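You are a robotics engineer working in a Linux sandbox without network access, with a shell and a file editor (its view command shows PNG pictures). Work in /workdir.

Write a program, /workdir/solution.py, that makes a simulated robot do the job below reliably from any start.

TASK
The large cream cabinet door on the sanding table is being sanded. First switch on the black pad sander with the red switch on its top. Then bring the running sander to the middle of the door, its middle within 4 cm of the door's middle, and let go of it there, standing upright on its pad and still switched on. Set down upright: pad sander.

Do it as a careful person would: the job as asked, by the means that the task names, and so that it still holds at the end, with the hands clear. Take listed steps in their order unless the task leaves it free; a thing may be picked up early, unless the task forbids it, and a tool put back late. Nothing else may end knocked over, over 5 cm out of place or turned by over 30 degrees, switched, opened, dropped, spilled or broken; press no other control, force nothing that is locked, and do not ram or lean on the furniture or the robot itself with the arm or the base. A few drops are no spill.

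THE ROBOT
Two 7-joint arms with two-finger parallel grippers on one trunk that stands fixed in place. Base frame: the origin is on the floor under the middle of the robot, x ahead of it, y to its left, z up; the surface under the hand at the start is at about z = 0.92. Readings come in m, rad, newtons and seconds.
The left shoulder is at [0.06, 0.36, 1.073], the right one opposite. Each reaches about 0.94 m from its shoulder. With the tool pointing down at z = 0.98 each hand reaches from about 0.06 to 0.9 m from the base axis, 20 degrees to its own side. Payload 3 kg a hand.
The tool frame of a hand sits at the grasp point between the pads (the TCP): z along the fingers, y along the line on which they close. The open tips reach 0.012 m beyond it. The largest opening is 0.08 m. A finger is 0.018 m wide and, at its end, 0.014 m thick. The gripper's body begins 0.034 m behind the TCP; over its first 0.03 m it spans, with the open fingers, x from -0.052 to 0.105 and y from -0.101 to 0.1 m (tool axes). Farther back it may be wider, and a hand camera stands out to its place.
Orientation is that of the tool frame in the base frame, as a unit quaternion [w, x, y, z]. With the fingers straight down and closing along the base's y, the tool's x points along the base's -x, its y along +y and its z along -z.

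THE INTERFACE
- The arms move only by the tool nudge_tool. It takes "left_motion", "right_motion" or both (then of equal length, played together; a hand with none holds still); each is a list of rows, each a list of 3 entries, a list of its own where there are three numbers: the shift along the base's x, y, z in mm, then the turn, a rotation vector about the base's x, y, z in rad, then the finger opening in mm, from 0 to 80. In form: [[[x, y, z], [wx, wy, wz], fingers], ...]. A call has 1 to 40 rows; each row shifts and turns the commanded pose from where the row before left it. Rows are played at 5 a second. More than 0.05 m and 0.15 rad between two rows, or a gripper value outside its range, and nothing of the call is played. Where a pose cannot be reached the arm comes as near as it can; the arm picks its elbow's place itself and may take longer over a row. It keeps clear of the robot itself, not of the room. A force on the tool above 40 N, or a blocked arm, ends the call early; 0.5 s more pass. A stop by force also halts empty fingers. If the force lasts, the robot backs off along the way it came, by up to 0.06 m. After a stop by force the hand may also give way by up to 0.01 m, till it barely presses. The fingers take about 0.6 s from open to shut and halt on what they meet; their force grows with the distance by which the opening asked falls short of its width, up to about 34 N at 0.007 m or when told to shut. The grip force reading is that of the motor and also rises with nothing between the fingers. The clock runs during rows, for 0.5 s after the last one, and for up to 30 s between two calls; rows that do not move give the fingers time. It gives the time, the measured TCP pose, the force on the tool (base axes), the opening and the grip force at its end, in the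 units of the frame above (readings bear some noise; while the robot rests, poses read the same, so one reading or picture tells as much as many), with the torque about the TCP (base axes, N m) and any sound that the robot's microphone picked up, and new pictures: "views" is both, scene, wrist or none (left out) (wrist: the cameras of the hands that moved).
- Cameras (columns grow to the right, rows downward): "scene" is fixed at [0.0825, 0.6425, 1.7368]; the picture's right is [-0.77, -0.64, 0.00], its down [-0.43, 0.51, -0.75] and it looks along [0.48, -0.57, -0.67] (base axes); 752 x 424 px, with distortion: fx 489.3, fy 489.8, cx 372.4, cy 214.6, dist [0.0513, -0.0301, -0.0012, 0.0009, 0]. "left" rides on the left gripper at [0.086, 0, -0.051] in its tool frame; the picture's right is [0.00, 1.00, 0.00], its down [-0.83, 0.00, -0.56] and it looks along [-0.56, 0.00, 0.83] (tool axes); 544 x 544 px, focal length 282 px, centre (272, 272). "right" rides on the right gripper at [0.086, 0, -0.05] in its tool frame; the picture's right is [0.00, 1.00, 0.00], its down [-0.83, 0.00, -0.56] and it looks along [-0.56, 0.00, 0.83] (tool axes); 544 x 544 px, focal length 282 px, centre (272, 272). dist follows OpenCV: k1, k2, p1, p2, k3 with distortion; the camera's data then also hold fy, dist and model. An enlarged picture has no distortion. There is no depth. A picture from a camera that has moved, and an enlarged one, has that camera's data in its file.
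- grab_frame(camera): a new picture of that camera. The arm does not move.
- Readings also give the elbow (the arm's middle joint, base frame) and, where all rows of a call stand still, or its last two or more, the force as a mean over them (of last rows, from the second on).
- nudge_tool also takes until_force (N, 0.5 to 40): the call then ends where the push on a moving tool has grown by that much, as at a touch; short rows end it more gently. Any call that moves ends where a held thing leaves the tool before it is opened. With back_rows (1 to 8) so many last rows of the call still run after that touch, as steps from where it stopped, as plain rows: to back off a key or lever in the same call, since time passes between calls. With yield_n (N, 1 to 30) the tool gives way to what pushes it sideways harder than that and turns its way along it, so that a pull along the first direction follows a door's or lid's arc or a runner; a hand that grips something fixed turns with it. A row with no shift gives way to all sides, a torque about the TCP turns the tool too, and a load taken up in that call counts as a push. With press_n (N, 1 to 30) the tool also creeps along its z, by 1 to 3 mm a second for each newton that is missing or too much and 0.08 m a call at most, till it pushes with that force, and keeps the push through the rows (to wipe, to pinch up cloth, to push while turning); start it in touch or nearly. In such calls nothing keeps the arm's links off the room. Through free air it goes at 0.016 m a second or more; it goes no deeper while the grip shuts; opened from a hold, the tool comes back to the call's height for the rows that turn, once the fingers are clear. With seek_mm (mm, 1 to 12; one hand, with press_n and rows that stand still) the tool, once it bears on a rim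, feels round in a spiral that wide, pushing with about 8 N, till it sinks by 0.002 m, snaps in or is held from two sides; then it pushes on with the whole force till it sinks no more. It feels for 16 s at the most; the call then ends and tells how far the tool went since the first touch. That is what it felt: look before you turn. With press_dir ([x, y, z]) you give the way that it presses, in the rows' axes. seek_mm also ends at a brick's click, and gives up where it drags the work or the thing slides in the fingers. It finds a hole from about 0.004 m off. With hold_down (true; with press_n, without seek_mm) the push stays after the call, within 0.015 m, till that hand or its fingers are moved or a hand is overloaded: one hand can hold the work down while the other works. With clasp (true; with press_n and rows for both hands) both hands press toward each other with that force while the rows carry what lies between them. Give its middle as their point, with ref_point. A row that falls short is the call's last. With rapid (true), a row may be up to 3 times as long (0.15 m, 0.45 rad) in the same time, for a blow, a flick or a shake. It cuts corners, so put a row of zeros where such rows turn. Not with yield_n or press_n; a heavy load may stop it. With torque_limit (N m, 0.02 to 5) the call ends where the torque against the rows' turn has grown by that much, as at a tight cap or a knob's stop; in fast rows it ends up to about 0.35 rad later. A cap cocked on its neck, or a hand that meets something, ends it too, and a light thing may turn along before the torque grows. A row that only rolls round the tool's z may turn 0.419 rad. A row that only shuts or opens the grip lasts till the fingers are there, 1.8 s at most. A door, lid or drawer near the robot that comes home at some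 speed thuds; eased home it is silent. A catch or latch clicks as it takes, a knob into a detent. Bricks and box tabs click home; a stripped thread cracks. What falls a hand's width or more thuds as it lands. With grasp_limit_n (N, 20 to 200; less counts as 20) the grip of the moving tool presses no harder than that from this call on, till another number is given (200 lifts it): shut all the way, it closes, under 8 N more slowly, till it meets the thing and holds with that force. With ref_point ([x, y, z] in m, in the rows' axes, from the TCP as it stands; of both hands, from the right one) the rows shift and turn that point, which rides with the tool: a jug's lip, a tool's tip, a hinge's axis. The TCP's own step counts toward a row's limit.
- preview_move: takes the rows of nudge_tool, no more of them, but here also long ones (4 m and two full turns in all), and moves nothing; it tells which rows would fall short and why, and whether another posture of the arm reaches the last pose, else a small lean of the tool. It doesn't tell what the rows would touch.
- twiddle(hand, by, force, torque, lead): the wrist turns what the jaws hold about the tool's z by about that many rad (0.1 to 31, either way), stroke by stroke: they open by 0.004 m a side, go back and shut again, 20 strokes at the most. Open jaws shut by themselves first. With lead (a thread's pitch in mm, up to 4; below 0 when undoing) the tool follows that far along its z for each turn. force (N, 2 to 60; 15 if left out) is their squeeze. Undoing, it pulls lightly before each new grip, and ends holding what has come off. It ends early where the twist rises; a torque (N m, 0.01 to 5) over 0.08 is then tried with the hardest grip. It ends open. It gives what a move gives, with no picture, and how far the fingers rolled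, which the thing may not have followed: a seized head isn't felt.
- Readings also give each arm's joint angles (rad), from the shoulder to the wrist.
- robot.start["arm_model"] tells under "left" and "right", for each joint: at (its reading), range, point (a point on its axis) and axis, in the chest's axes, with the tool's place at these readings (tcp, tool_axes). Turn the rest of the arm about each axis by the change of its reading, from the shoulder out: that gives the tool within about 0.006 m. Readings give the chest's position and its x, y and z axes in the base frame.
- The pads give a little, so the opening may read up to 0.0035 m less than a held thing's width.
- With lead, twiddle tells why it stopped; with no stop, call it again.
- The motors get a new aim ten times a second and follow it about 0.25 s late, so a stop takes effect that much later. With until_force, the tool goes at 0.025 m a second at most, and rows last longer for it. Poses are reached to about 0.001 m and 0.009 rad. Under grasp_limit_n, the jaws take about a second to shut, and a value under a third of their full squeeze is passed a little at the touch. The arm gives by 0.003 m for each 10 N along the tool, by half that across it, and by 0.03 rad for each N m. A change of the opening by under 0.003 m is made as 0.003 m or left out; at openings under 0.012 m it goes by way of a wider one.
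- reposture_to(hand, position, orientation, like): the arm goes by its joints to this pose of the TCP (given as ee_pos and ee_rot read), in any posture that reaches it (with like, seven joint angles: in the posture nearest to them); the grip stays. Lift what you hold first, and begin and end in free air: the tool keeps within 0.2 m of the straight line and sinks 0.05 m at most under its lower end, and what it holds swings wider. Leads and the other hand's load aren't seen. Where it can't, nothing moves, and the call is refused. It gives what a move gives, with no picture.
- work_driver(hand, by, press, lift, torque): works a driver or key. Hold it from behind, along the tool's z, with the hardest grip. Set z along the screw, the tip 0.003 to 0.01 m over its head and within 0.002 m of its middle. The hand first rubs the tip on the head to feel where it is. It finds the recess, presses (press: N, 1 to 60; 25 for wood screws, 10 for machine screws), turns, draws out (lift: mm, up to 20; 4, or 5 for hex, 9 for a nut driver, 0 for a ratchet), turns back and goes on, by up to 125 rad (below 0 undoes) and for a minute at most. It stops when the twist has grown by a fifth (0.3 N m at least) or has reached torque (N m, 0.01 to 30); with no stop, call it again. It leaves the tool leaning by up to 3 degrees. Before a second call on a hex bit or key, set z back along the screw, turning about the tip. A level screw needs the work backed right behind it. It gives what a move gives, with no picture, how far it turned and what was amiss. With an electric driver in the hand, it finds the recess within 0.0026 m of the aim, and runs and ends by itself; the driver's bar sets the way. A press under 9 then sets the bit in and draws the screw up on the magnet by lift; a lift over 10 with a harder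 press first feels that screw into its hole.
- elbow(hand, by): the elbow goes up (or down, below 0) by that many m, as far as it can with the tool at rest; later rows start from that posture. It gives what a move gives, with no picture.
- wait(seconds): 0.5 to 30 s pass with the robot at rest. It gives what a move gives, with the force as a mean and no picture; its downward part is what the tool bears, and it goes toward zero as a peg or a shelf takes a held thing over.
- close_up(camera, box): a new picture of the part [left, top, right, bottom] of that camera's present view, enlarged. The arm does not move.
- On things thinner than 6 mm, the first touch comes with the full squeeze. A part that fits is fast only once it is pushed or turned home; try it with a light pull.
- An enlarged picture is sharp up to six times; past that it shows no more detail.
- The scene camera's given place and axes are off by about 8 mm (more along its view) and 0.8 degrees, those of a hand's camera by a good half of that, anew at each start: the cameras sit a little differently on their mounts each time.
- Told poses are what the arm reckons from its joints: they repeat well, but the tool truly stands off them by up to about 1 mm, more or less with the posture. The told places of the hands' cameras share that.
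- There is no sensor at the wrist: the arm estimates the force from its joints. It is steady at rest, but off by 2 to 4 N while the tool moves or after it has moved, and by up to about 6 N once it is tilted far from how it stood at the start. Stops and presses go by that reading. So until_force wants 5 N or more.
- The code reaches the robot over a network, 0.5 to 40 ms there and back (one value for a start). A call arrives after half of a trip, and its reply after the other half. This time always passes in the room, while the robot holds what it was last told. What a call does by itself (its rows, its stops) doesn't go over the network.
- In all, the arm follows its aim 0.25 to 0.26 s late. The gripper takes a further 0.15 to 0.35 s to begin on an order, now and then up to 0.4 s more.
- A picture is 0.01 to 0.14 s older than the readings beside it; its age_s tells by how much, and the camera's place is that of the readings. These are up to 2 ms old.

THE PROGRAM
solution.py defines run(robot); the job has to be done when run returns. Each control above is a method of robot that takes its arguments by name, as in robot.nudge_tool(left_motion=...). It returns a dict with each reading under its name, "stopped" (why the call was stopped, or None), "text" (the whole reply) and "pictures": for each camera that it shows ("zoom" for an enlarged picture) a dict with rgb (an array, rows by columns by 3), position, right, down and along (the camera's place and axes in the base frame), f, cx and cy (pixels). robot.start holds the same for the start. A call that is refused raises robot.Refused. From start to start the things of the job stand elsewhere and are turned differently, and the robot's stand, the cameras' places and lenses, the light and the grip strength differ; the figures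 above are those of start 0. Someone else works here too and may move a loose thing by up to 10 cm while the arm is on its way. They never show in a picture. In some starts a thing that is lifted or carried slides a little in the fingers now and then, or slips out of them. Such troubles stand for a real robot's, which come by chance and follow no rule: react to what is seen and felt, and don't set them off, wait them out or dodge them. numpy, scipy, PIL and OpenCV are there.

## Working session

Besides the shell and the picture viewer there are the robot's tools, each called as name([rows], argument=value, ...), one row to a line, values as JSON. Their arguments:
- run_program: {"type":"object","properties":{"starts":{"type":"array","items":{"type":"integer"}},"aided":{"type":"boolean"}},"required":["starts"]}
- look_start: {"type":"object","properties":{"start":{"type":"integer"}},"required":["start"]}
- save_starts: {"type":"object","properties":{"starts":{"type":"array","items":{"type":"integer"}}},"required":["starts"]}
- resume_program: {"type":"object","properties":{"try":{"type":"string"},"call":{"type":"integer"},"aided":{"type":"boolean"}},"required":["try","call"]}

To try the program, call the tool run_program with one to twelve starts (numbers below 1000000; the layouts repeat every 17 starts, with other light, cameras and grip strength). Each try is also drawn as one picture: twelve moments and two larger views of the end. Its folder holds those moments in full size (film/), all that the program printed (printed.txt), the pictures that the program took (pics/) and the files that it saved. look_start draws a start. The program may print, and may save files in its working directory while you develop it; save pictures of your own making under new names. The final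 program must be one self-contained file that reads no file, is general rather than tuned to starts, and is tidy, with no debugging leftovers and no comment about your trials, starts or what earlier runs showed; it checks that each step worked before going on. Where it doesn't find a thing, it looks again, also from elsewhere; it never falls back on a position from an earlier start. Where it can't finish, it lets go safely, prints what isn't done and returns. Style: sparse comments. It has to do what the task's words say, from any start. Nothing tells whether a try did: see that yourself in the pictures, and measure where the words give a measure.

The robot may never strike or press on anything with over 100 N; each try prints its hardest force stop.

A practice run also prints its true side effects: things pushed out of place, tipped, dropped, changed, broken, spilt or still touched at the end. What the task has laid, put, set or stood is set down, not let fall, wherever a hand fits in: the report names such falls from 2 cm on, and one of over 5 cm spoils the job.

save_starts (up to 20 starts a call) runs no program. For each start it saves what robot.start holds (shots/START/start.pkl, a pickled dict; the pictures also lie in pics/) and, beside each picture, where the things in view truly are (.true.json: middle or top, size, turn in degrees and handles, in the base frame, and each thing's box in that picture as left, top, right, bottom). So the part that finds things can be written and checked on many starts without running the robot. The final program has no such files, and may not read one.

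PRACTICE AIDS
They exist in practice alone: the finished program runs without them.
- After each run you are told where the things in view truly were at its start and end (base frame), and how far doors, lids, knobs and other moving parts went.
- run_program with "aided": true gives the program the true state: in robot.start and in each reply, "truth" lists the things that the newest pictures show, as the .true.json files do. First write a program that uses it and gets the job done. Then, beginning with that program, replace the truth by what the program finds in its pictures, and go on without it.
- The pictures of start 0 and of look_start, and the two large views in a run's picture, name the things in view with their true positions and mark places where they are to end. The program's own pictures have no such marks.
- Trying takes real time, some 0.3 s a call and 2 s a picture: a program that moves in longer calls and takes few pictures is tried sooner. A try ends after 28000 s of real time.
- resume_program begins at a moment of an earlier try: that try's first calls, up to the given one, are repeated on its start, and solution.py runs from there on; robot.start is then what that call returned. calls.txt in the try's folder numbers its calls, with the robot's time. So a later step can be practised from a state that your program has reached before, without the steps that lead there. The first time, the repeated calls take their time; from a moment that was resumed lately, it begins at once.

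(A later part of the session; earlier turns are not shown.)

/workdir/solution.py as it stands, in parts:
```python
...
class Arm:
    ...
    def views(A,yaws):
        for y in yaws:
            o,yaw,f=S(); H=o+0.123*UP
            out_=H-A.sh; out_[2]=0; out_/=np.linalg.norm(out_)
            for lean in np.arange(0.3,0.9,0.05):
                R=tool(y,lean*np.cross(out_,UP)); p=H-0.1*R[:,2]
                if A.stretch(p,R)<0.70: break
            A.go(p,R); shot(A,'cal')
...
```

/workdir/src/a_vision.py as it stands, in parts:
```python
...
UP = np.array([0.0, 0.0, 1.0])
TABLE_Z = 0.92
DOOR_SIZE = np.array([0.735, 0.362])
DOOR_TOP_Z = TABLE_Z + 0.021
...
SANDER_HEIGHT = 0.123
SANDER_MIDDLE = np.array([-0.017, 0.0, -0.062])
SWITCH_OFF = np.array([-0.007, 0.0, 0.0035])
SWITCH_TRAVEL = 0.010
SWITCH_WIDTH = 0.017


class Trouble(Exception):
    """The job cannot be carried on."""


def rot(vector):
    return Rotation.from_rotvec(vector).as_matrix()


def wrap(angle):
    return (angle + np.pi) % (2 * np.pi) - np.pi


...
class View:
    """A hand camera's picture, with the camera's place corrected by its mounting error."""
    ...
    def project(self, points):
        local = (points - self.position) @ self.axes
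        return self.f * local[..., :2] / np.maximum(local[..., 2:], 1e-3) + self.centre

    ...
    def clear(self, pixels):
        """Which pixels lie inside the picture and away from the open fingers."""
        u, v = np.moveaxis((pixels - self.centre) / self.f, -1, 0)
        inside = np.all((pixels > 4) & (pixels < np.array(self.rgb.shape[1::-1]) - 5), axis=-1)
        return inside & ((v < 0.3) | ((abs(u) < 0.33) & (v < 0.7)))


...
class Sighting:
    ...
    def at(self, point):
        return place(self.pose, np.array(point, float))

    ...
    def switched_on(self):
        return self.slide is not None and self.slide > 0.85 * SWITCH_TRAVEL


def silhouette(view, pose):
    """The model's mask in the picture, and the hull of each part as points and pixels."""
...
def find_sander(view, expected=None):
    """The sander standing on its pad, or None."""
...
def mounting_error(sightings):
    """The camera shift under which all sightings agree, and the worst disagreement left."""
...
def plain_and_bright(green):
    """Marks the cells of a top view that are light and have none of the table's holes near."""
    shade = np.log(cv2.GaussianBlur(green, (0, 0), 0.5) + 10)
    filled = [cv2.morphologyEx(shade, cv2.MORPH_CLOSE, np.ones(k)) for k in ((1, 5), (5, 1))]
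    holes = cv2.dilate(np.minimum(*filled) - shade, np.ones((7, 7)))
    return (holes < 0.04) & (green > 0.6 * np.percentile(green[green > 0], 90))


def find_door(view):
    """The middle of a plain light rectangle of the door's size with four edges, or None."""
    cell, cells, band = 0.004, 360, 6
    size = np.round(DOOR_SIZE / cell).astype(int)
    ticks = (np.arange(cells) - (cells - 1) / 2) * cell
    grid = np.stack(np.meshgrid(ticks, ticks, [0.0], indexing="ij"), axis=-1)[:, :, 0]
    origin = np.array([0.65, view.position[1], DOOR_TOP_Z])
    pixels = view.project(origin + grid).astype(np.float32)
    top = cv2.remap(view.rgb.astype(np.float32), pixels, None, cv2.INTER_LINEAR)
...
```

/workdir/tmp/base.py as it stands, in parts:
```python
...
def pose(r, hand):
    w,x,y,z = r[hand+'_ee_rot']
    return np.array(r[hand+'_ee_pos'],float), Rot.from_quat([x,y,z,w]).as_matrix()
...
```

```bash
cd /workdir; python3 - <<'EOF'
s=open('src/a_vision.py').read()
a=s.index('def find_door')
s=s[:a]+'''def find_door(view, sander):
    """The middle of a plain light rectangle of the door's size with four edges, or None."""
    cell, cells, band = 0.004, 360, 6
    size = np.round(DOOR_SIZE / cell).astype(int)
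    ticks = (np.arange(cells) - (cells - 1) / 2) * cell
    grid = np.stack(np.meshgrid(ticks, ticks, [0.0], indexing="ij"), axis=-1)[:, :, 0]
    origin = np.array([0.65, view.position[1], DOOR_TOP_Z])
    pixels = view.project(origin + grid).astype(np.float32)
    top = cv2.remap(view.rgb.astype(np.float32), pixels, None, cv2.INTER_LINEAR)
    shown = view.clear(pixels)
    if sander is not None:
        hidden = cv2.remap(silhouette(view, sander.pose)[0], pixels, None, cv2.INTER_NEAREST)
        shown &= cv2.dilate(hidden, np.ones((7, 7))) == 0
    if not shown.any():
        return None
    red, green, blue = np.moveaxis(np.log(top + 10), -1, 0)
    layers = np.dstack([red, 2 * (red + green - 2 * blue), plain_and_bright(top[..., 1]), shown])
    layers = (layers * shown[..., None]).astype(np.float32)

    def box_mean(flat, rows, columns):
        sums = cv2.blur(flat, (columns, rows), borderType=cv2.BORDER_CONSTANT)
        return sums[..., :3] / (sums[..., 3:] + 1e-6), sums[..., 3]

    best, middle = 0.0, None
    for angle in np.radians(np.arange(0, 180, 1.5)):
        turned = grid @ rot(angle * UP).T
        flat = cv2.remap(layers, (turned[..., 1::-1] / cell + (cells - 1) / 2).astype(np.float32),
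                         None, cv2.INTER_LINEAR)
        inside, share = box_mean(flat, *(size - band))
        plain = inside[..., 2] * (share > 0.75)
        if plain.max() < 0.85:
            continue
        sides = []
        for axis, box in enumerate([(band, size[1]), (size[0], band)]):
            mean, share = box_mean(flat, *box)
            step = np.roll(mean, band // 2, axis) - np.roll(mean, -band // 2, axis)
            share = np.minimum(np.roll(share, band // 2, axis), np.roll(share, -band // 2, axis))
            step = np.tanh(3 * np.hypot(step[..., 0], step[..., 1])) * (share > 0.4)
            sides += [np.roll(step, way * (size[axis] // 2), axis) for way in (-1, 1)]
        score = np.prod(sides, axis=0) * plain ** 20 * (plain > 0.85) * (np.min(sides, axis=0) > 0.2)
        i = np.unravel_index(score.argmax(), score.shape)
        if score[i] > best:
            best, middle = score[i], origin + turned[i]
            global dbg; dbg=(round(np.degrees(angle)),round(float(plain[i]),2),[round(float(s[i]),2) for s in sides])
    return middle


'''
open('src/a_vision.py','w').write(s)
EOF
cat > tmp/testd.py <<'EOF'
import sys,glob,pickle,json,time; sys.path.insert(0,'src')
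import a_vision as A
from a_vision import *
np.set_printoptions(suppress=True,linewidth=200,precision=0)
for d in sorted(glob.glob('shots/*'),key=lambda d:int(d[6:])):
    st=pickle.load(open(d+'/start.pkl','rb'))
    T={t['name']:t for c in ('left','right') for t in json.load(open(f'{d}/pics/000_{c}.true.json'))['things']}
    o=''
    for h in('right','left'):
        v=View(st['pictures'][h],np.zeros(3)); s=find_sander(v); m=find_door(v,s)
        o+=f" | {h[0]} "+(f'{s.match:.2f} {s.slide and round(s.slide*1000,1)} ' if s else 'NOSANDER ')+('-' if m is None else f"{(m-T['large cabinet door']['centre'])[:2]*1000} {A.dbg}")
    print(d[6:],o)
for f in sorted(glob.glob('runs/006*/views.pkl')):
    for x in pickle.load(open(f,'rb')):
        if x[0]=='door':
            v=View(x[2],np.zeros(3)); m=find_door(v,find_sander(v)); print(f,'None' if m is None else f"{(m-x[3]['large cabinet door']['centre'])[:2]*1000} {A.dbg}")
EOF
time python3 tmp/testd.py
```

```text
0  | r 0.93 0.6 [-6. -1.] (90, 0.94, [0.86, 0.88, 0.98, 0.84]) | l 0.92 0.8 -
1  | r 0.85 1.0 [-1.  5.] (87, 0.93, [0.75, 0.76, 0.82, 0.68]) | l 0.95 1.6 -
2  | r 0.93 0.4 [-6. -3.] (90, 0.98, [0.79, 0.95, 0.84, 0.82]) | l 0.94 1.2 -
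3  | r 0.89 1.2 [-2. 14.] (90, 0.93, [0.78, 0.89, 0.9, 0.85]) | l 0.99 1.2 -
4  | r 0.92 0.9 [-4.  5.] (92, 0.94, [0.82, 0.83, 0.89, 0.78]) | l 0.98 1.4 -
5  | r 0.89 0.5 [6. 7.] (90, 0.97, [0.82, 0.87, 0.71, 0.73]) | l 0.99 0.7 -
6  | r 0.80 0.5 [-2. -6.] (90, 0.92, [0.8, 0.87, 0.89, 0.86]) | l 0.97 0.7 -
7  | r 0.93 0.3 [-2. -6.] (90, 0.97, [0.86, 0.87, 0.89, 0.82]) | l 0.89 1.5 -
8  | r 0.94 1.2 [2. 7.] (90, 0.98, [0.76, 0.77, 0.84, 0.77]) | l 0.92 0.9 -
9  | r 0.97 -0.0 [0. 3.] (90, 0.95, [0.81, 0.78, 0.9, 0.74]) | l 0.97 0.5 -
10  | r 0.94 0.6 [ 4. -1.] (90, 0.95, [0.83, 0.89, 0.89, 0.85]) | l 0.97 1.2 -
11  | r 0.92 -0.2 [-6.  0.] (90, 0.98, [0.84, 0.94, 0.85, 0.77]) | l 0.99 0.7 [37. 24.] (102, 0.85, [0.42, 0.21, 0.25, 0.2])
12  | r 0.94 0.6 [10. -3.] (88, 0.98, [0.82, 0.71, 0.81, 0.72]) | l 0.88 0.9 -
13  | r 0.92 0.9 [-6.  6.] (90, 0.98, [0.78, 0.86, 0.88, 0.83]) | l 0.96 0.8 -
14  | r 0.94 1.0 [3. 1.] (90, 0.97, [0.83, 0.85, 0.87, 0.83]) | l 0.98 0.7 -
15  | r 0.91 0.8 [2. 2.] (90, 0.94, [0.8, 0.83, 0.82, 0.82]) | l 0.94 1.8 -
16  | r 0.96 0.7 [6. 1.] (90, 0.94, [0.82, 0.87, 0.88, 0.82]) | l 0.99 0.8 -
100  | r 0.96 0.6 [-6. 10.] (90, 0.97, [0.81, 0.9, 0.89, 0.83]) | l 0.92 1.1 -
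101  | r 0.95 0.2 [-2.  4.] (90, 0.91, [0.62, 0.77, 0.89, 0.84]) | l 0.97 2.0 -
102  | r 0.92 0.7 [6. 0.] (90, 0.93, [0.75, 0.61, 0.92, 0.61]) | l 0.93 1.2 -
103  | r 0.92 0.1 [-6. -2.] (90, 0.95, [0.81, 0.78, 0.99, 0.86]) | l 0.93 1.1 -
104  | r 0.90 1.5 [2. 9.] (90, 0.96, [0.79, 0.86, 0.85, 0.81]) | l 0.92 1.8 -
105  | r 0.89 1.5 [-2.  5.] (90, 0.96, [0.73, 0.88, 0.84, 0.83]) | l 0.92 0.8 -
106  | r 0.92 0.5 [-7.  8.] (92, 0.94, [0.75, 0.78, 0.86, 0.76]) | l 0.95 1.0 -
107  | r 0.94 0.1 [-2. -1.] (90, 0.95, [0.84, 0.94, 0.83, 0.85]) | l 0.98 0.9 [16. 20.] (98, 0.91, [0.56, 0.8, 0.42, 0.32])
108  | r 0.88 1.0 [-18.   6.] (90, 0.92, [0.83, 0.87, 0.88, 0.86]) | l 0.98 0.4 [27. 34.] (101, 0.87, [0.34, 0.22, 0.33, 0.25])
109  | r 0.91 0.7 [2. 7.] (90, 0.94, [0.7, 0.86, 0.82, 0.73]) | l 0.98 1.0 -
110  | r 0.89 0.7 [-10.  -8.] (90, 0.92, [0.84, 0.88, 0.88, 0.84]) | l 0.96 0.5 -
111  | r 0.94 1.4 [-4.  2.] (90, 0.92, [0.65, 0.65, 0.88, 0.69]) | l 0.91 1.9 -
112  | r 0.86 1.1 [-4.  5.] (90, 0.94, [0.83, 0.88, 0.88, 0.84]) | l 0.98 1.0 -
113  | r 0.95 0.5 [-6.  7.] (90, 0.98, [0.85, 0.93, 0.83, 0.74]) | l 0.92 1.4 -
114  | r 0.95 1.2 [3. 9.] (90, 0.94, [0.82, 0.84, 0.87, 0.84]) | l 0.97 1.5 -
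115  | r 0.89 0.7 [10.  1.] (90, 0.96, [0.73, 0.48, 0.71, 0.53]) | l 0.95 1.6 -
116  | r 0.93 2.0 [-6. -4.] (93, 0.96, [0.66, 0.74, 0.79, 0.77]) | l 0.96 0.9 [ 3. -2.] (90, 0.96, [0.92, 0.74, 0.85, 0.83])
117  | r 0.85 1.4 [16.  9.] (82, 0.89, [0.29, 0.6, 0.39, 0.37]) | l 0.98 0.8 -
118  | r 0.93 0.9 [14.  6.] (90, 0.97, [0.81, 0.74, 0.78, 0.73]) | l 0.97 1.2 -
119  | r 0.92 0.6 [14.  7.] (90, 0.95, [0.71, 0.83, 0.97, 0.8]) | l 0.99 0.7 -
runs/006_start1/views.pkl [-6.  3.] (90, 0.93, [0.81, 0.78, 0.97, 0.89])
runs/006_start1/views.pkl [-10.   2.] (90, 0.91, [0.8, 0.8, 0.99, 0.83])
runs/006_start4/views.pkl [-2.  2.] (90, 0.93, [0.85, 0.88, 0.84, 0.85])
runs/006_start4/views.pkl [-6.  1.] (90, 0.91, [0.85, 0.87, 0.87, 0.79])
runs/006_start5/views.pkl [6. 6.] (90, 0.96, [0.87, 0.91, 0.79, 0.79])
runs/006_start5/views.pkl [6. 5.] (90, 0.95, [0.85, 0.93, 0.78, 0.81])
runs/006_start7/views.pkl [-2. -5.] (90, 0.97, [0.87, 0.87, 0.9, 0.83])
runs/006_start7/views.pkl [-2. -6.] (90, 0.97, [0.87, 0.87, 0.89, 0.83])
real	1m26.464s
user	1m35.065s
sys	0m6.865s
```

```bash
cd /workdir; python3 - <<'EOF'
s=open('src/a_vision.py').read()
s=s.replace("global dbg; dbg=(round(np.degrees(angle)),round(float(plain[i]),2),[round(float(s[i]),2) for s in sides])","global dbg; dbg=(round(np.degrees(angle)),round(float(plain[i]),2),[round(float(s[i]),2) for s in sides])  # DBG")
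s=s.replace("(np.min(sides, axis=0) > 0.2)","(np.min(sides, axis=0) > 0.35)")
s=s.replace("SWITCH_OFF = np.array([-0.007,","SWITCH_OFF = np.array([-0.0065,").replace("self.slide > 0.85 *","self.slide > 0.8 *")
s=s.replace('''class Trouble(Exception):
    """The job cannot be carried on."""
''','''class Setback(Exception):
    """A step did not go as planned; the job goes on from a fresh look."""


class Stuck(Exception):
    """The job cannot be carried on."""
''')
s=s.replace("SWITCH_WIDTH = 0.017\n","""SWITCH_WIDTH = 0.017
SWITCH_HEIGHT = 0.007
BEHIND_SWITCH = -0.027      # middle of the gap between switch and battery
GRIP_POINT = np.array([-0.004, 0.0, -0.018])
HEAD_WIDTH = 0.0725

FINGER_TIP = 0.012
FINGER_WIDTH = 0.018
OPEN = 80.0
MAX_STRETCH = 0.705         # shoulder to wrist, a little short of the straight arm
""")
open('src/a_vision.py','w').write(s)
EOF
cat > src/b_job.py <<'EOF'
# ---------------------------------------------------------------- the arms

def tool_axes(attitude):
    """An attitude is a lean about the base's x and y, and the yaw of the tool that points down."""
    return rot([*attitude[:2], 0]) @ rot(attitude[2] * UP) @ np.diag([-1.0, 1.0, -1.0])


def drawn_back(position, attitude, distance):
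    return position - distance * tool_axes(attitude)[:, 2]


class Arm:
    def __init__(self, robot, hand):
        self.robot, self.hand, self.reading = robot, hand, robot.start
        self.side = 1 if hand == "left" else -1
        self.shoulder = np.add(robot.start["chest position"], robot.start["arm_model"][hand]["point"][0])
        self.middle_yaw = -1.1 * self.side      # about the middle of the last joint's range
        self.opening = OPEN
        self.mount = np.zeros(3)
        self.calibrated = False
        self.free_force = None                  # vertical force reading before a load; None if empty

    def read(self, name):
        return np.array(self.reading[f"{self.hand}_{name}"])

    @property
    def position(self):
        return self.read("ee_pos")

    @property
    def axes(self):
        return Rotation.from_quat(np.roll(self.read("ee_rot"), -1)).as_matrix()

    @property
    def attitude(self):
        x, _, z = self.axes.T
        lean = np.cross(z, UP)
        lean = lean / np.sinc(np.arccos(np.clip(-z[2], -1, 1)) / np.pi)
        x = rot(-lean) @ x
        return np.array([*lean[:2], np.arctan2(-x[1], -x[0])])

    @property
    def load(self):
        return self.free_force - self.read("contact_force")[2]

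    def unwound(self, attitude):
        return np.array([*attitude[:2], self.middle_yaw + wrap(attitude[2] - self.middle_yaw)])

    def stretch(self, position, attitude):
        z = tool_axes(attitude)[:, 2]
        span = position - 0.207 * z - self.shoulder
        return np.hypot(np.linalg.norm(np.cross(span, z)) - 0.088, span @ z)

    def reaches(self, position, attitude):
        twist = abs(wrap(attitude[2] - self.middle_yaw))
        return twist < 2.2 and self.stretch(position, attitude) < MAX_STRETCH

    def lean_back(self, point):
        """The axis about which the wrist leans from above this point toward its shoulder."""
        axis = np.cross(point - self.shoulder, UP)
        return axis / np.linalg.norm(axis)

    def play(self, rows, **options):
        rows = [[(1000 * np.array(shift)).tolist(), np.array(turn).tolist(), self.opening]
                for shift, turn in rows]
        self.reading = self.robot.nudge_tool(**{f"{self.hand}_motion": rows}, **options)
        if self.reading["stopped"]: print("      stop:", self.reading["t"], self.reading["stopped"][:150], self.read("contact_force"), self.read("gripper_width"))  # DBG
        return not self.reading["stopped"]

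    def rest(self, rows=3, opening=None):
        self.opening = self.opening if opening is None else float(opening)
        self.play([(np.zeros(3), np.zeros(3))] * rows)

    def glide(self, position, attitude=None, speed=0.16):
        """One eased straight move; False if it was stopped."""
        start, first = self.position, self.unwound(self.attitude)
        last = first if attitude is None else self.unwound(attitude)
        count = max(np.linalg.norm(position - start) * 5 / speed, np.linalg.norm(last - first) / 0.085)
        t = np.linspace(0, 1, int(np.clip(np.ceil(count), 2, 72)) + 1)
        shares = t * t * (3 - 2 * t)
        turns = [tool_axes(first + s * (last - first)) for s in shares]
        rows = [((position - start) * share, Rotation.from_matrix(b @ a.T).as_rotvec())
                for share, a, b in zip(np.diff(shares), turns, turns[1:])]
        rows.append((np.zeros(3), np.zeros(3)))
        return all(self.play(rows[i:i + 40]) for i in range(0, len(rows), 40))

    def go(self, position, attitude=None, speed=0.16, within=0.01):
        for _ in range(3):
            if not self.glide(position, attitude, speed):
                raise Setback(f"the {self.hand} arm was stopped on its way")
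            if np.linalg.norm(self.position - position) < within:
                return
        if np.linalg.norm(self.position - position) > within + 0.002:
            raise Setback(f"the {self.hand} arm fell short")

    def feel(self, position, force, step=0.002):
        """Creeps toward a place; True if something was met on the way."""
        way = position - self.position
        count = int(np.clip(np.ceil(np.linalg.norm(way) / step), 1, 40))
        return not self.play([(way / count, np.zeros(3))] * count, until_force=force)

    def view(self):
        picture = self.robot.grab_frame(camera=self.hand)["pictures"][self.hand]
        return View(picture, self.mount)

    def set_down(self):
        """Lowers what the hand holds until the surface bears it, and opens the fingers."""
        floor = TABLE_Z + SANDER_HEIGHT + GRIP_POINT[2] - 0.005
        self.feel(np.append(self.position[:2], floor), 6, step=0.0015)
        for _ in range(8):
            self.rest()
            print("      load", self.load.round(1), self.position)  # DBG
            if self.load < 1.5 or self.position[2] < floor:
                break
            self.glide(self.position - np.clip(0.0003 * self.load, 0.0015, 0.003) * UP)
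        self.rest(6, OPEN)
        self.free_force = None

    def withdraw(self):
        """Lets go of any load and takes the hand up, clear of the sander."""
        if self.free_force is not None:
            self.set_down()
        clear = DOOR_TOP_Z + SANDER_HEIGHT + 0.045
        attitude = self.attitude
        rise = (clear - self.position[2]) / -self.axes[2, 2]
        if rise > 0.002:
            self.glide(drawn_back(self.position, attitude, rise), speed=0.05)
        self.opening = OPEN

    def park(self):
        spot = np.array([0.40, 0.42 * self.side, 1.35])
        if np.linalg.norm(self.position - spot) > 0.03:
            self.withdraw()
            self.go(spot, np.zeros(3), within=0.03)


# ---------------------------------------------------------------- the job

class Job:
    ROUNDS = 12
    GOAL_RADIUS = 0.02

    def __init__(self, robot):
        self.left, self.right = self.arms = Arm(robot, "left"), Arm(robot, "right")
        views = [View(robot.start["pictures"][arm.hand], arm.mount) for arm in self.arms]
        sightings = [find_sander(view) for view in views]
        readable = [seen for seen in sightings if seen and seen.slide is not None]
        self.sander = max(readable, key=lambda seen: seen.match, default=None)
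        self.door = find_door(views[1], sightings[1])
        self.running = False

    def do(self):
        for attempt in range(self.ROUNDS + 1):
            try:
                if attempt or self.sander is None or self.sander.switched_on:
                    self.survey()
                    if self.finished():
                        return
                if attempt == self.ROUNDS:
                    break
                if self.running:
                    self.carry()
                else:
                    self.switch_on()
            except Setback as setback:
                print(f"Looking again: {setback}.")
                self.withdraw()
        raise Stuck("too many attempts came to nothing")

    def withdraw(self):
        for arm in self.arms:
            arm.withdraw()

    def use(self, arm):
        (self.right if arm is self.left else self.left).park()
        arm.withdraw()

    def way_to_goal(self):
        return (self.door - self.sander.at(SANDER_MIDDLE)) * [1, 1, 0]

    def finished(self):
        near = np.linalg.norm(self.way_to_goal()) < self.GOAL_RADIUS
        return self.running and near and self.sander.tilt < 0.1

    # ---- looking

    def viewpoints(self):
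        if self.door is not None:
            yield self.right, self.door[:2] - [0.22, 0]
        for x in (0.42, 0.34, 0.50):
            for arm, y in ((self.right, -0.12), (self.right, -0.32), (self.left, 0.1), (self.left, 0.32)):
                yield arm, (x, y)

    def survey(self):
        """Finds the door, the sander and the state of its switch anew, from above."""
        sander = door = None
        for arm, (x, y) in self.viewpoints():
            spot, level = np.array([max(x, 0.34), y, 1.40]), np.zeros(3)
            while not arm.reaches(spot, level):
                spot += 0.02 * (arm.shoulder - spot) * [1, 0.3, 0.2]
            self.use(arm)
            arm.go(spot, level)
            view = arm.view()
            seen = find_sander(view)
            middle = find_door(view, seen)
            if seen and seen.slide is not None:
                sander = seen
            if middle is not None:
                door = middle
            show("survey", arm, seen); print("      door", middle, middle is not None and dbg)  # DBG
            if sander and door is not None:
                self.sander, self.door, self.running = sander, door, sander.switched_on
                return
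        raise Stuck("the door is not to be seen" if sander else "no standing sander is to be seen")

    def look(self, arm, leeway):
        """A new sighting, which has to show the sander about where it last was."""
        seen = find_sander(arm.view(), self.sander.pose)
        show("look", arm, seen)  # DBG
        if seen is None:
            raise Setback("the sander is not where it was")
        shift = np.linalg.norm(seen.head - self.sander.head)
        turn = abs(wrap(seen.yaw - self.sander.yaw))
        self.sander = seen
        if shift > leeway or turn > 0.12:
            raise Setback("the sander has moved")
        return shift

    def calibrate(self, arm, yaw):
        """Finds the hand camera's mounting error from views around the sander that end at this yaw."""
        yaw = arm.unwound([0, 0, yaw])[2]
        head, back = self.sander.head, arm.lean_back(self.sander.head)
        swing = -np.sign(yaw) if abs(yaw) > 0.8 else -arm.side
        sightings = []
        for turn, sideways in ((1.5, 0.3), (1.5, -0.3), (0.7, 0.0), (0.0, 0.0)):
            for lean in np.arange(0.0, 0.9, 0.05):
                leaning = lean * back + sideways * np.cross(UP, back)
                attitude = np.array([*leaning[:2], yaw + swing * turn])
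                spot = drawn_back(head, attitude, 0.1)
                if arm.reaches(spot, attitude):
                    break
            arm.go(spot, attitude)
            self.look(arm, 0.035)
            sightings.append(self.sander)
        error, misfit = mounting_error(sightings)
        print("      mount", (1000 * error).round(1), round(1000 * misfit, 1))  # DBG
        if misfit > 0.003:
            raise Setback("the views of the sander disagree")
        arm.mount = arm.mount + error
        arm.calibrated = True
        self.sander.pose[:3] += self.sander.view.axes @ error

    def approach(self, arm, point, attitude, distance):
        """Stands the hand off a point of the sander, and checks in a picture that it is still there."""
        relative_yaw = attitude[2] - self.sander.yaw
        self.use(arm)
        if arm.calibrated:
            arm.go(drawn_back(self.sander.at(point), attitude, distance + 0.03), attitude, within=0.04)
            self.look(arm, 0.03)
        else:
            self.calibrate(arm, attitude[2])
        for _ in range(3):
            attitude = np.array([*attitude[:2], self.sander.yaw + relative_yaw])
            arm.go(drawn_back(self.sander.at(point), attitude, distance), attitude, speed=0.1)
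            if self.look(arm, 0.02) < 0.004:
                return attitude
        raise Setback("the sander does not stay put")

    # ---- the switch

    def plan_push(self):
        spot = self.sander.at(SWITCH_OFF)
        for lean in (0.0, 0.1, 0.2, 0.3):
            for arm in sorted(self.arms, key=lambda arm: np.linalg.norm(arm.shoulder - spot)):
                yaw = min(self.sander.yaw, self.sander.yaw + np.pi,
                          key=lambda yaw: abs(wrap(yaw - arm.middle_yaw)))
                attitude = np.array([*(lean * arm.lean_back(spot))[:2], yaw])
                if arm.reaches(drawn_back(spot, attitude, 0.05), attitude):
                    return arm, attitude
        raise Stuck("the switch is out of reach")

    def switch_on(self):
        """Slides the switch forward from behind with the shut fingers."""
        slide = np.clip(self.sander.slide, 0, SWITCH_TRAVEL)
        above = np.array([SWITCH_OFF[0] + slide, 0, SWITCH_HEIGHT + FINGER_TIP])
        arm, attitude = self.plan_push()
        attitude = self.approach(arm, above, attitude, 0.04)
        seen = self.sander
        top = seen.at(above)

        # A light touch on the switch's top tells its height.
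        arm.rest(4, 0)
        arm.go(top + 0.009 * UP, attitude, speed=0.05, within=0.0015)
        if not arm.feel(top - 0.006 * UP, 6, step=0.001):
            raise Setback("the fingers did not meet the switch")
        offset = (arm.position[2] - top[2]) * UP
        print("      touch", arm.position, (1000 * offset[2]).round(1))  # DBG

        def level_with_switch(x):
            return seen.at([x, 0, above[2] - 0.0045]) + offset

        behind = level_with_switch(BEHIND_SWITCH + slide / 2)
        arm.go(arm.position + 0.005 * UP, speed=0.03)
        arm.go(behind + 0.010 * UP, attitude, speed=0.03, within=0.001)
        arm.feel(behind, 6, step=0.0015)
        if arm.position[2] > behind[2] + 0.002:
            raise Setback("the fingers did not get in behind the switch")
        home = SWITCH_OFF[0] + SWITCH_TRAVEL - (SWITCH_WIDTH + FINGER_WIDTH) / 2
        arm.feel(level_with_switch(home + 0.0045), 12)
        print("      pushed", arm.position, arm.read("contact_force"))  # DBG
        arm.go(level_with_switch(home) + 0.008 * UP, speed=0.03)

    # ---- the carry

    def grips(self):
        """Ways to take the head across its width, the straightest first."""
        ahead, across, _ = rot(self.sander.yaw * UP).T
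        spot = self.sander.head
        for roll in (0.0, 0.1, 0.2):
            for pitch in (0.25, 0.38, 0.5, 0.12, 0.0):
                for turn in (np.pi, 0.0):
                    for arm in (self.right, self.left):
                        lean = pitch * across + roll * np.sign(ahead @ arm.lean_back(spot)) * ahead
                        yield roll, arm, np.array([*lean[:2], self.sander.yaw + turn])

    def plan_carry(self):
        """A grip and the shift to make with it: all the way, or as far as one hand gets."""
        start, way = self.sander.at(GRIP_POINT), self.way_to_goal()
        plans = []
        for roll, arm, attitude in self.grips():
            share = 0.0
            for part in np.linspace(0, 1, 21):
                if not arm.reaches(drawn_back(start + part * way, attitude, 0.06), attitude):
                    break
                share = part
            if share == 1 or share * np.linalg.norm(way) > 0.04:
                plans.append((roll, -share, arm, attitude))
        if not plans:
            raise Stuck("the sander or the door's middle is out of reach")
        _, share, arm, attitude = min(plans, key=lambda plan: plan[:2])
        return arm, attitude, -share * way

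    def carry(self):
        arm, attitude, shift = self.plan_carry()
        print("   carry", arm.hand, attitude.round(2), shift.round(3))  # DBG
        target = self.sander.at(SANDER_MIDDLE) + shift
        attitude = self.approach(arm, GRIP_POINT, attitude, 0.07)
        grip = self.sander.at(GRIP_POINT)
        arm.go(drawn_back(grip, attitude, 0.045), attitude, speed=0.05, within=0.001)
        arm.feel(grip, 7, step=0.003)
        if np.linalg.norm(arm.position - grip) > 0.005:
            raise Setback("the fingers did not get round the head")

        # Asking for a little less than the head's width gives the full squeeze, yet spares the switch.
        arm.rest(7, 1000 * HEAD_WIDTH - 10)
        arm.free_force = arm.read("contact_force")[2]
        print("      grip", arm.position, arm.read("gripper_width"), arm.read("grip_force"), arm.read("contact_force"))  # DBG
        self.check_hold(arm, "the fingers did not close on the head")
        sole = self.sander.head[2] - SANDER_HEIGHT
        lifted = arm.position + max(DOOR_TOP_Z - sole + 0.011, 0.012) * UP
        goal = lifted + (target - self.sander.at(SANDER_MIDDLE)) * [1, 1, 0]
        arm.go(lifted, attitude, speed=0.02)
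        arm.rest()
        print("      lifted", arm.position, arm.load.round(1), arm.read("gripper_width"))  # DBG
        self.check_hold(arm, "the sander did not come up with the hand", weight=4)
        arm.go(goal, attitude, speed=0.07)
        print("      carried", arm.position, arm.load.round(1), arm.read("gripper_width")); arm.view()  # DBG
        self.check_hold(arm, "the sander has slipped")
        arm.withdraw()

    @staticmethod
    def check_hold(arm, complaint, weight=-np.inf):
        if abs(arm.read("gripper_width") - HEAD_WIDTH) > 0.006 or arm.load < weight:
            raise Setback(complaint)


def show(tag, arm, seen):  # DBG
    print("  ", tag, arm.hand, arm.reading["t"], seen and f"{(1000 * seen.head).round(1)} {np.degrees(seen.pose[3:]).round(1)} m {seen.match:.2f} slide {seen.slide and round(1000 * seen.slide, 1)}")  # DBG
# DBG
# DBG
def run(robot):
    job = Job(robot)
    try:
        job.do()
        print("Done: the sander stands in the middle of the door, switched on.")
    except (Stuck, robot.Refused) as reason:
        job.withdraw()
        undone = "" if job.running else "switching the sander on, and "
        print(f"Not done: {undone}standing it in the middle of the door ({reason}).")
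EOF
cat > build.sh <<'EOF'
#!/bin/bash
cd /workdir
if [ "$1" = final ]; then cat src/a_vision.py src/b_job.py | grep -v '# DBG' > solution.py; else cat src/a_vision.py src/b_job.py > solution.py; fi
python3 -m py_compile solution.py && wc -l solution.py
EOF
chmod +x build.sh; ./build.sh
```

```text
708 solution.py
```

run_program(starts=[14,2])

```text
start 14: the program ran to its end; ended at 160 s after 87 calls; force stops 0; side effects: none; picture: runs/008_start14/film.png
truly, at the start (base frame, m): sander switch middle [0.743, 0.186, 1.062], slid to 0.0 (shut 0.0, open 0.01); pad sander middle [0.743, 0.196, 0.997], turned -90.0 degrees; large cabinet door middle [0.773, -0.05, 0.93], turned -90.0 degrees; sander battery middle [0.743, 0.244, 1.05], turned -90.0 degrees
truly, at the end (base frame, m): sander switch middle [0.772, -0.068, 1.062], slid to 0.0099 (shut 0.0, open 0.01); pad sander middle [0.772, -0.048, 0.997], turned -91.0 degrees; large cabinet door middle [0.773, -0.05, 0.93], turned -90.0 degrees; sander battery middle [0.772, 0.0, 1.05], turned -91.0 degrees
truly, parts that move: sander switch slides from 0 (shut) to 10 (open) mm: 0 at the start, 0 to 10 on the way, 9.9 at the end
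l; the commanded pose is now the measured one [ 0.5 -1.5 -1.8] 0.0621
Looking again: the left arm was stopped on its way.
      stop: 68.4 stopped in row 20 (left hand): the force on the tool changed by as much as was asked; the commanded pose now lies on the row's line, as far along as t [-0.6 -1.4  0.7] 0.0619
      load -0.5 [0.7604 0.0869 1.0327]
   survey right 81.5 [ 768.7   54.4 1051.2] [-90.3  -0.   -0. ] m 0.93 slide 9.8
      door [ 0.776  -0.0469  0.941 ] (90, 0.96, [0.82, 0.88, 0.86, 0.86])
   carry right [ 0.5  -0.    1.56] [ 0.007 -0.118 -0.   ]
   look right 85.8 [ 765.    54.8 1055. ] [-91.2  -0.1  -0. ] m 0.92 slide 10.5
   look right 88.2 [ 766.6   51.9 1056.4] [-91.    0.    0.2] m 0.97 slide 10.5
   look right 91.4 [ 763.6   57.  1056.3] [-91.2  -0.   -0.3] m 0.87 slide 11.0
   look right 94.0 [ 760.4   58.6 1055.2] [-91.1   0.   -0.3] m 0.91 slide 10.4
      mount [ 0.  -1.3 -8. ] 0.6
   look right 96.0 [ 758.7   51.  1059.4] [-91.4   0.5  -0.7] m 0.89 slide None
      grip [0.7589 0.0562 1.0417] 0.0724 31.1 [-2.2 -1.4  1.3]
      lifted [0.7589 0.0557 1.0563] 12.1 0.0724
      carried [ 0.7755 -0.0598  1.0589] 7.5 0.0724
      stop: 109.8 stopped in row 4 (right hand): the force on the tool changed by as much as was asked; the commanded pose now lies on the row's line, as far along as t [ 0.1 -2.8 -7.5] 0.0724
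      load 10.6 [ 0.7756 -0.0595  1.0589]
      load 0.5 [ 0.7758 -0.0601  1.0587]
   survey right 123.7 [ 784.2  -89.1 1055.8] [-90.6   0.    0. ] m 0.98 slide 10.8
      door [ 0.772      -0.04804347  0.941     ] (90, 0.98, [0.83, 0.87, 0.87, 0.8])
   carry right [ 0.25 -0.    1.56] [-0.012  0.024 -0.   ]
   look right 129.7 [ 778.6  -90.2 1059.7] [-90.9   0.2  -0.6] m 0.94 slide 10.8
   look right 130.9 [ 778.7  -90.7 1059.9] [-90.9   0.3  -0.6] m 0.93 slide 10.0
      grip [ 0.7784 -0.0856  1.042 ] 0.0725 31.1 [-1.9 -1.6  1.6]
      lifted [ 0.7787 -0.0857  1.0568] 10.5 0.0725
      carried [ 0.7706 -0.0602  1.0565] 9.6 0.0725
      stop: 145.3 stopped in row 14 (right hand): the force on the tool changed by as much as was asked; the commanded pose now lies on the row's line, as far along as  [-0.1 -0.1 -6.5] 0.0725
      load 8.9 [ 0.771  -0.0599  1.0422]
      load 1.4 [ 0.7705 -0.0601  1.042 ]
   survey right 159.6 [ 775.8  -63.1 1056.9] [-90.7   0.    0. ] m 0.97 slide 10.2
      door [ 0.772      -0.04876557  0.941     ] (90, 0.96, [0.81, 0.88, 0.88, 0.8])
Done: the sander stands in the middle of the door, switched on.

start 2: the program ran to its end; ended at 78 s after 44 calls; force stops 0; side effects: none; picture: runs/008_start2/film.png
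truly, at the start (base frame, m): sander switch middle [0.62, -0.003, 1.062], slid to 0.0 (shut 0.0, open 0.01); pad sander middle [0.62, 0.007, 0.997], turned -90.0 degrees; large cabinet door middle [0.65, -0.239, 0.93], turned -90.0 degrees; sander battery middle [0.62, 0.055, 1.05], turned -90.0 degrees
truly, at the end (base frame, m): sander switch middle [0.649, -0.255, 1.062], slid to 0.01 (shut 0.0, open 0.01); pad sander middle [0.649, -0.235, 0.997], turned -90.0 degrees; large cabinet door middle [0.65, -0.239, 0.93], turned -90.0 degrees; sander battery middle [0.65, -0.187, 1.05], turned -90.0 degrees
truly, parts that move: sander switch slides from 0 (shut) to 10 (open) mm: 0 at the start, 0 to 10 on the way, 10 at the end
   look right 7.1 [ 621.9  -10.7 1048.3] [-90.1  -0.    0.1] m 0.95 slide 0.8
   look right 9.6 [ 624.8  -15.6 1051.8] [-90.1   0.1   0.5] m 0.96 slide 0.4
   look right 12.6 [ 625.9   -9.6 1050.3] [-90.   -0.1   0.1] m 0.98 slide 0.6
   look right 15.2 [ 624.3   -5.6 1050.6] [-90.3  -0.2  -0.4] m 0.95 slide 0.8
      mount [ 4.7  2.3 -9.4] 0.6
   look right 16.4 [ 620.    -9.1 1060. ] [-90.2  -0.3  -0.3] m 0.97 slide 0.8
      stop: 23.6 stopped in row 16 (right hand): the force on the tool changed by as much as was asked; the commanded pose now lies on the row's line, as far along as  [ 0.1 -0.9  3.1] 0.0
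      touch [ 0.6196 -0.0032  1.0788] -0.2
      pushed [0.6197 0.0012 1.0745] [1.3 3.3 2.6]
   survey right 37.3 [ 621.8   -7.9 1055.1] [-90.2  -0.   -0. ] m 0.95 slide 10.3
      door [ 0.648     -0.2342316  0.941    ] (90, 0.99, [0.86, 0.95, 0.85, 0.83])
   carry right [ 0.25 -0.    1.57] [ 0.026 -0.243 -0.   ]
   look right 42.9 [ 620.2  -12.5 1060.2] [-90.4  -0.   -0.4] m 0.93 slide 10.2
   look right 44.2 [ 619.6  -13.1 1059.5] [-90.5   0.   -0.4] m 0.93 slide 9.8
      grip [ 0.6199 -0.0096  1.0408] 0.0723 31.3 [-2.1 -0.8  1.6]
      lifted [ 0.6191 -0.0097  1.0565] 10.4 0.0723
      carried [ 0.6485 -0.2481  1.0565] 10.0 0.0723
      stop: 61.6 stopped in row 14 (right hand): the force on the tool changed by as much as was asked; the commanded pose now lies on the row's line, as far along as  [-2.3 -1.5 -7.2] 0.0724
      load 9.4 [ 0.6482 -0.2476  1.0407]
      load 2.4 [ 0.6486 -0.248   1.0407]
      load -1.1 [ 0.6485 -0.2481  1.0408]
   survey right 78.1 [ 653.2 -250.2 1052. ] [-90.6   0.    0. ] m 0.98 slide 10.6
      door [ 0.648      -0.23515521  0.941     ] (90, 0.98, [0.86, 0.95, 0.81, 0.81])
Done: the sander stands in the middle of the door, switched on.
```

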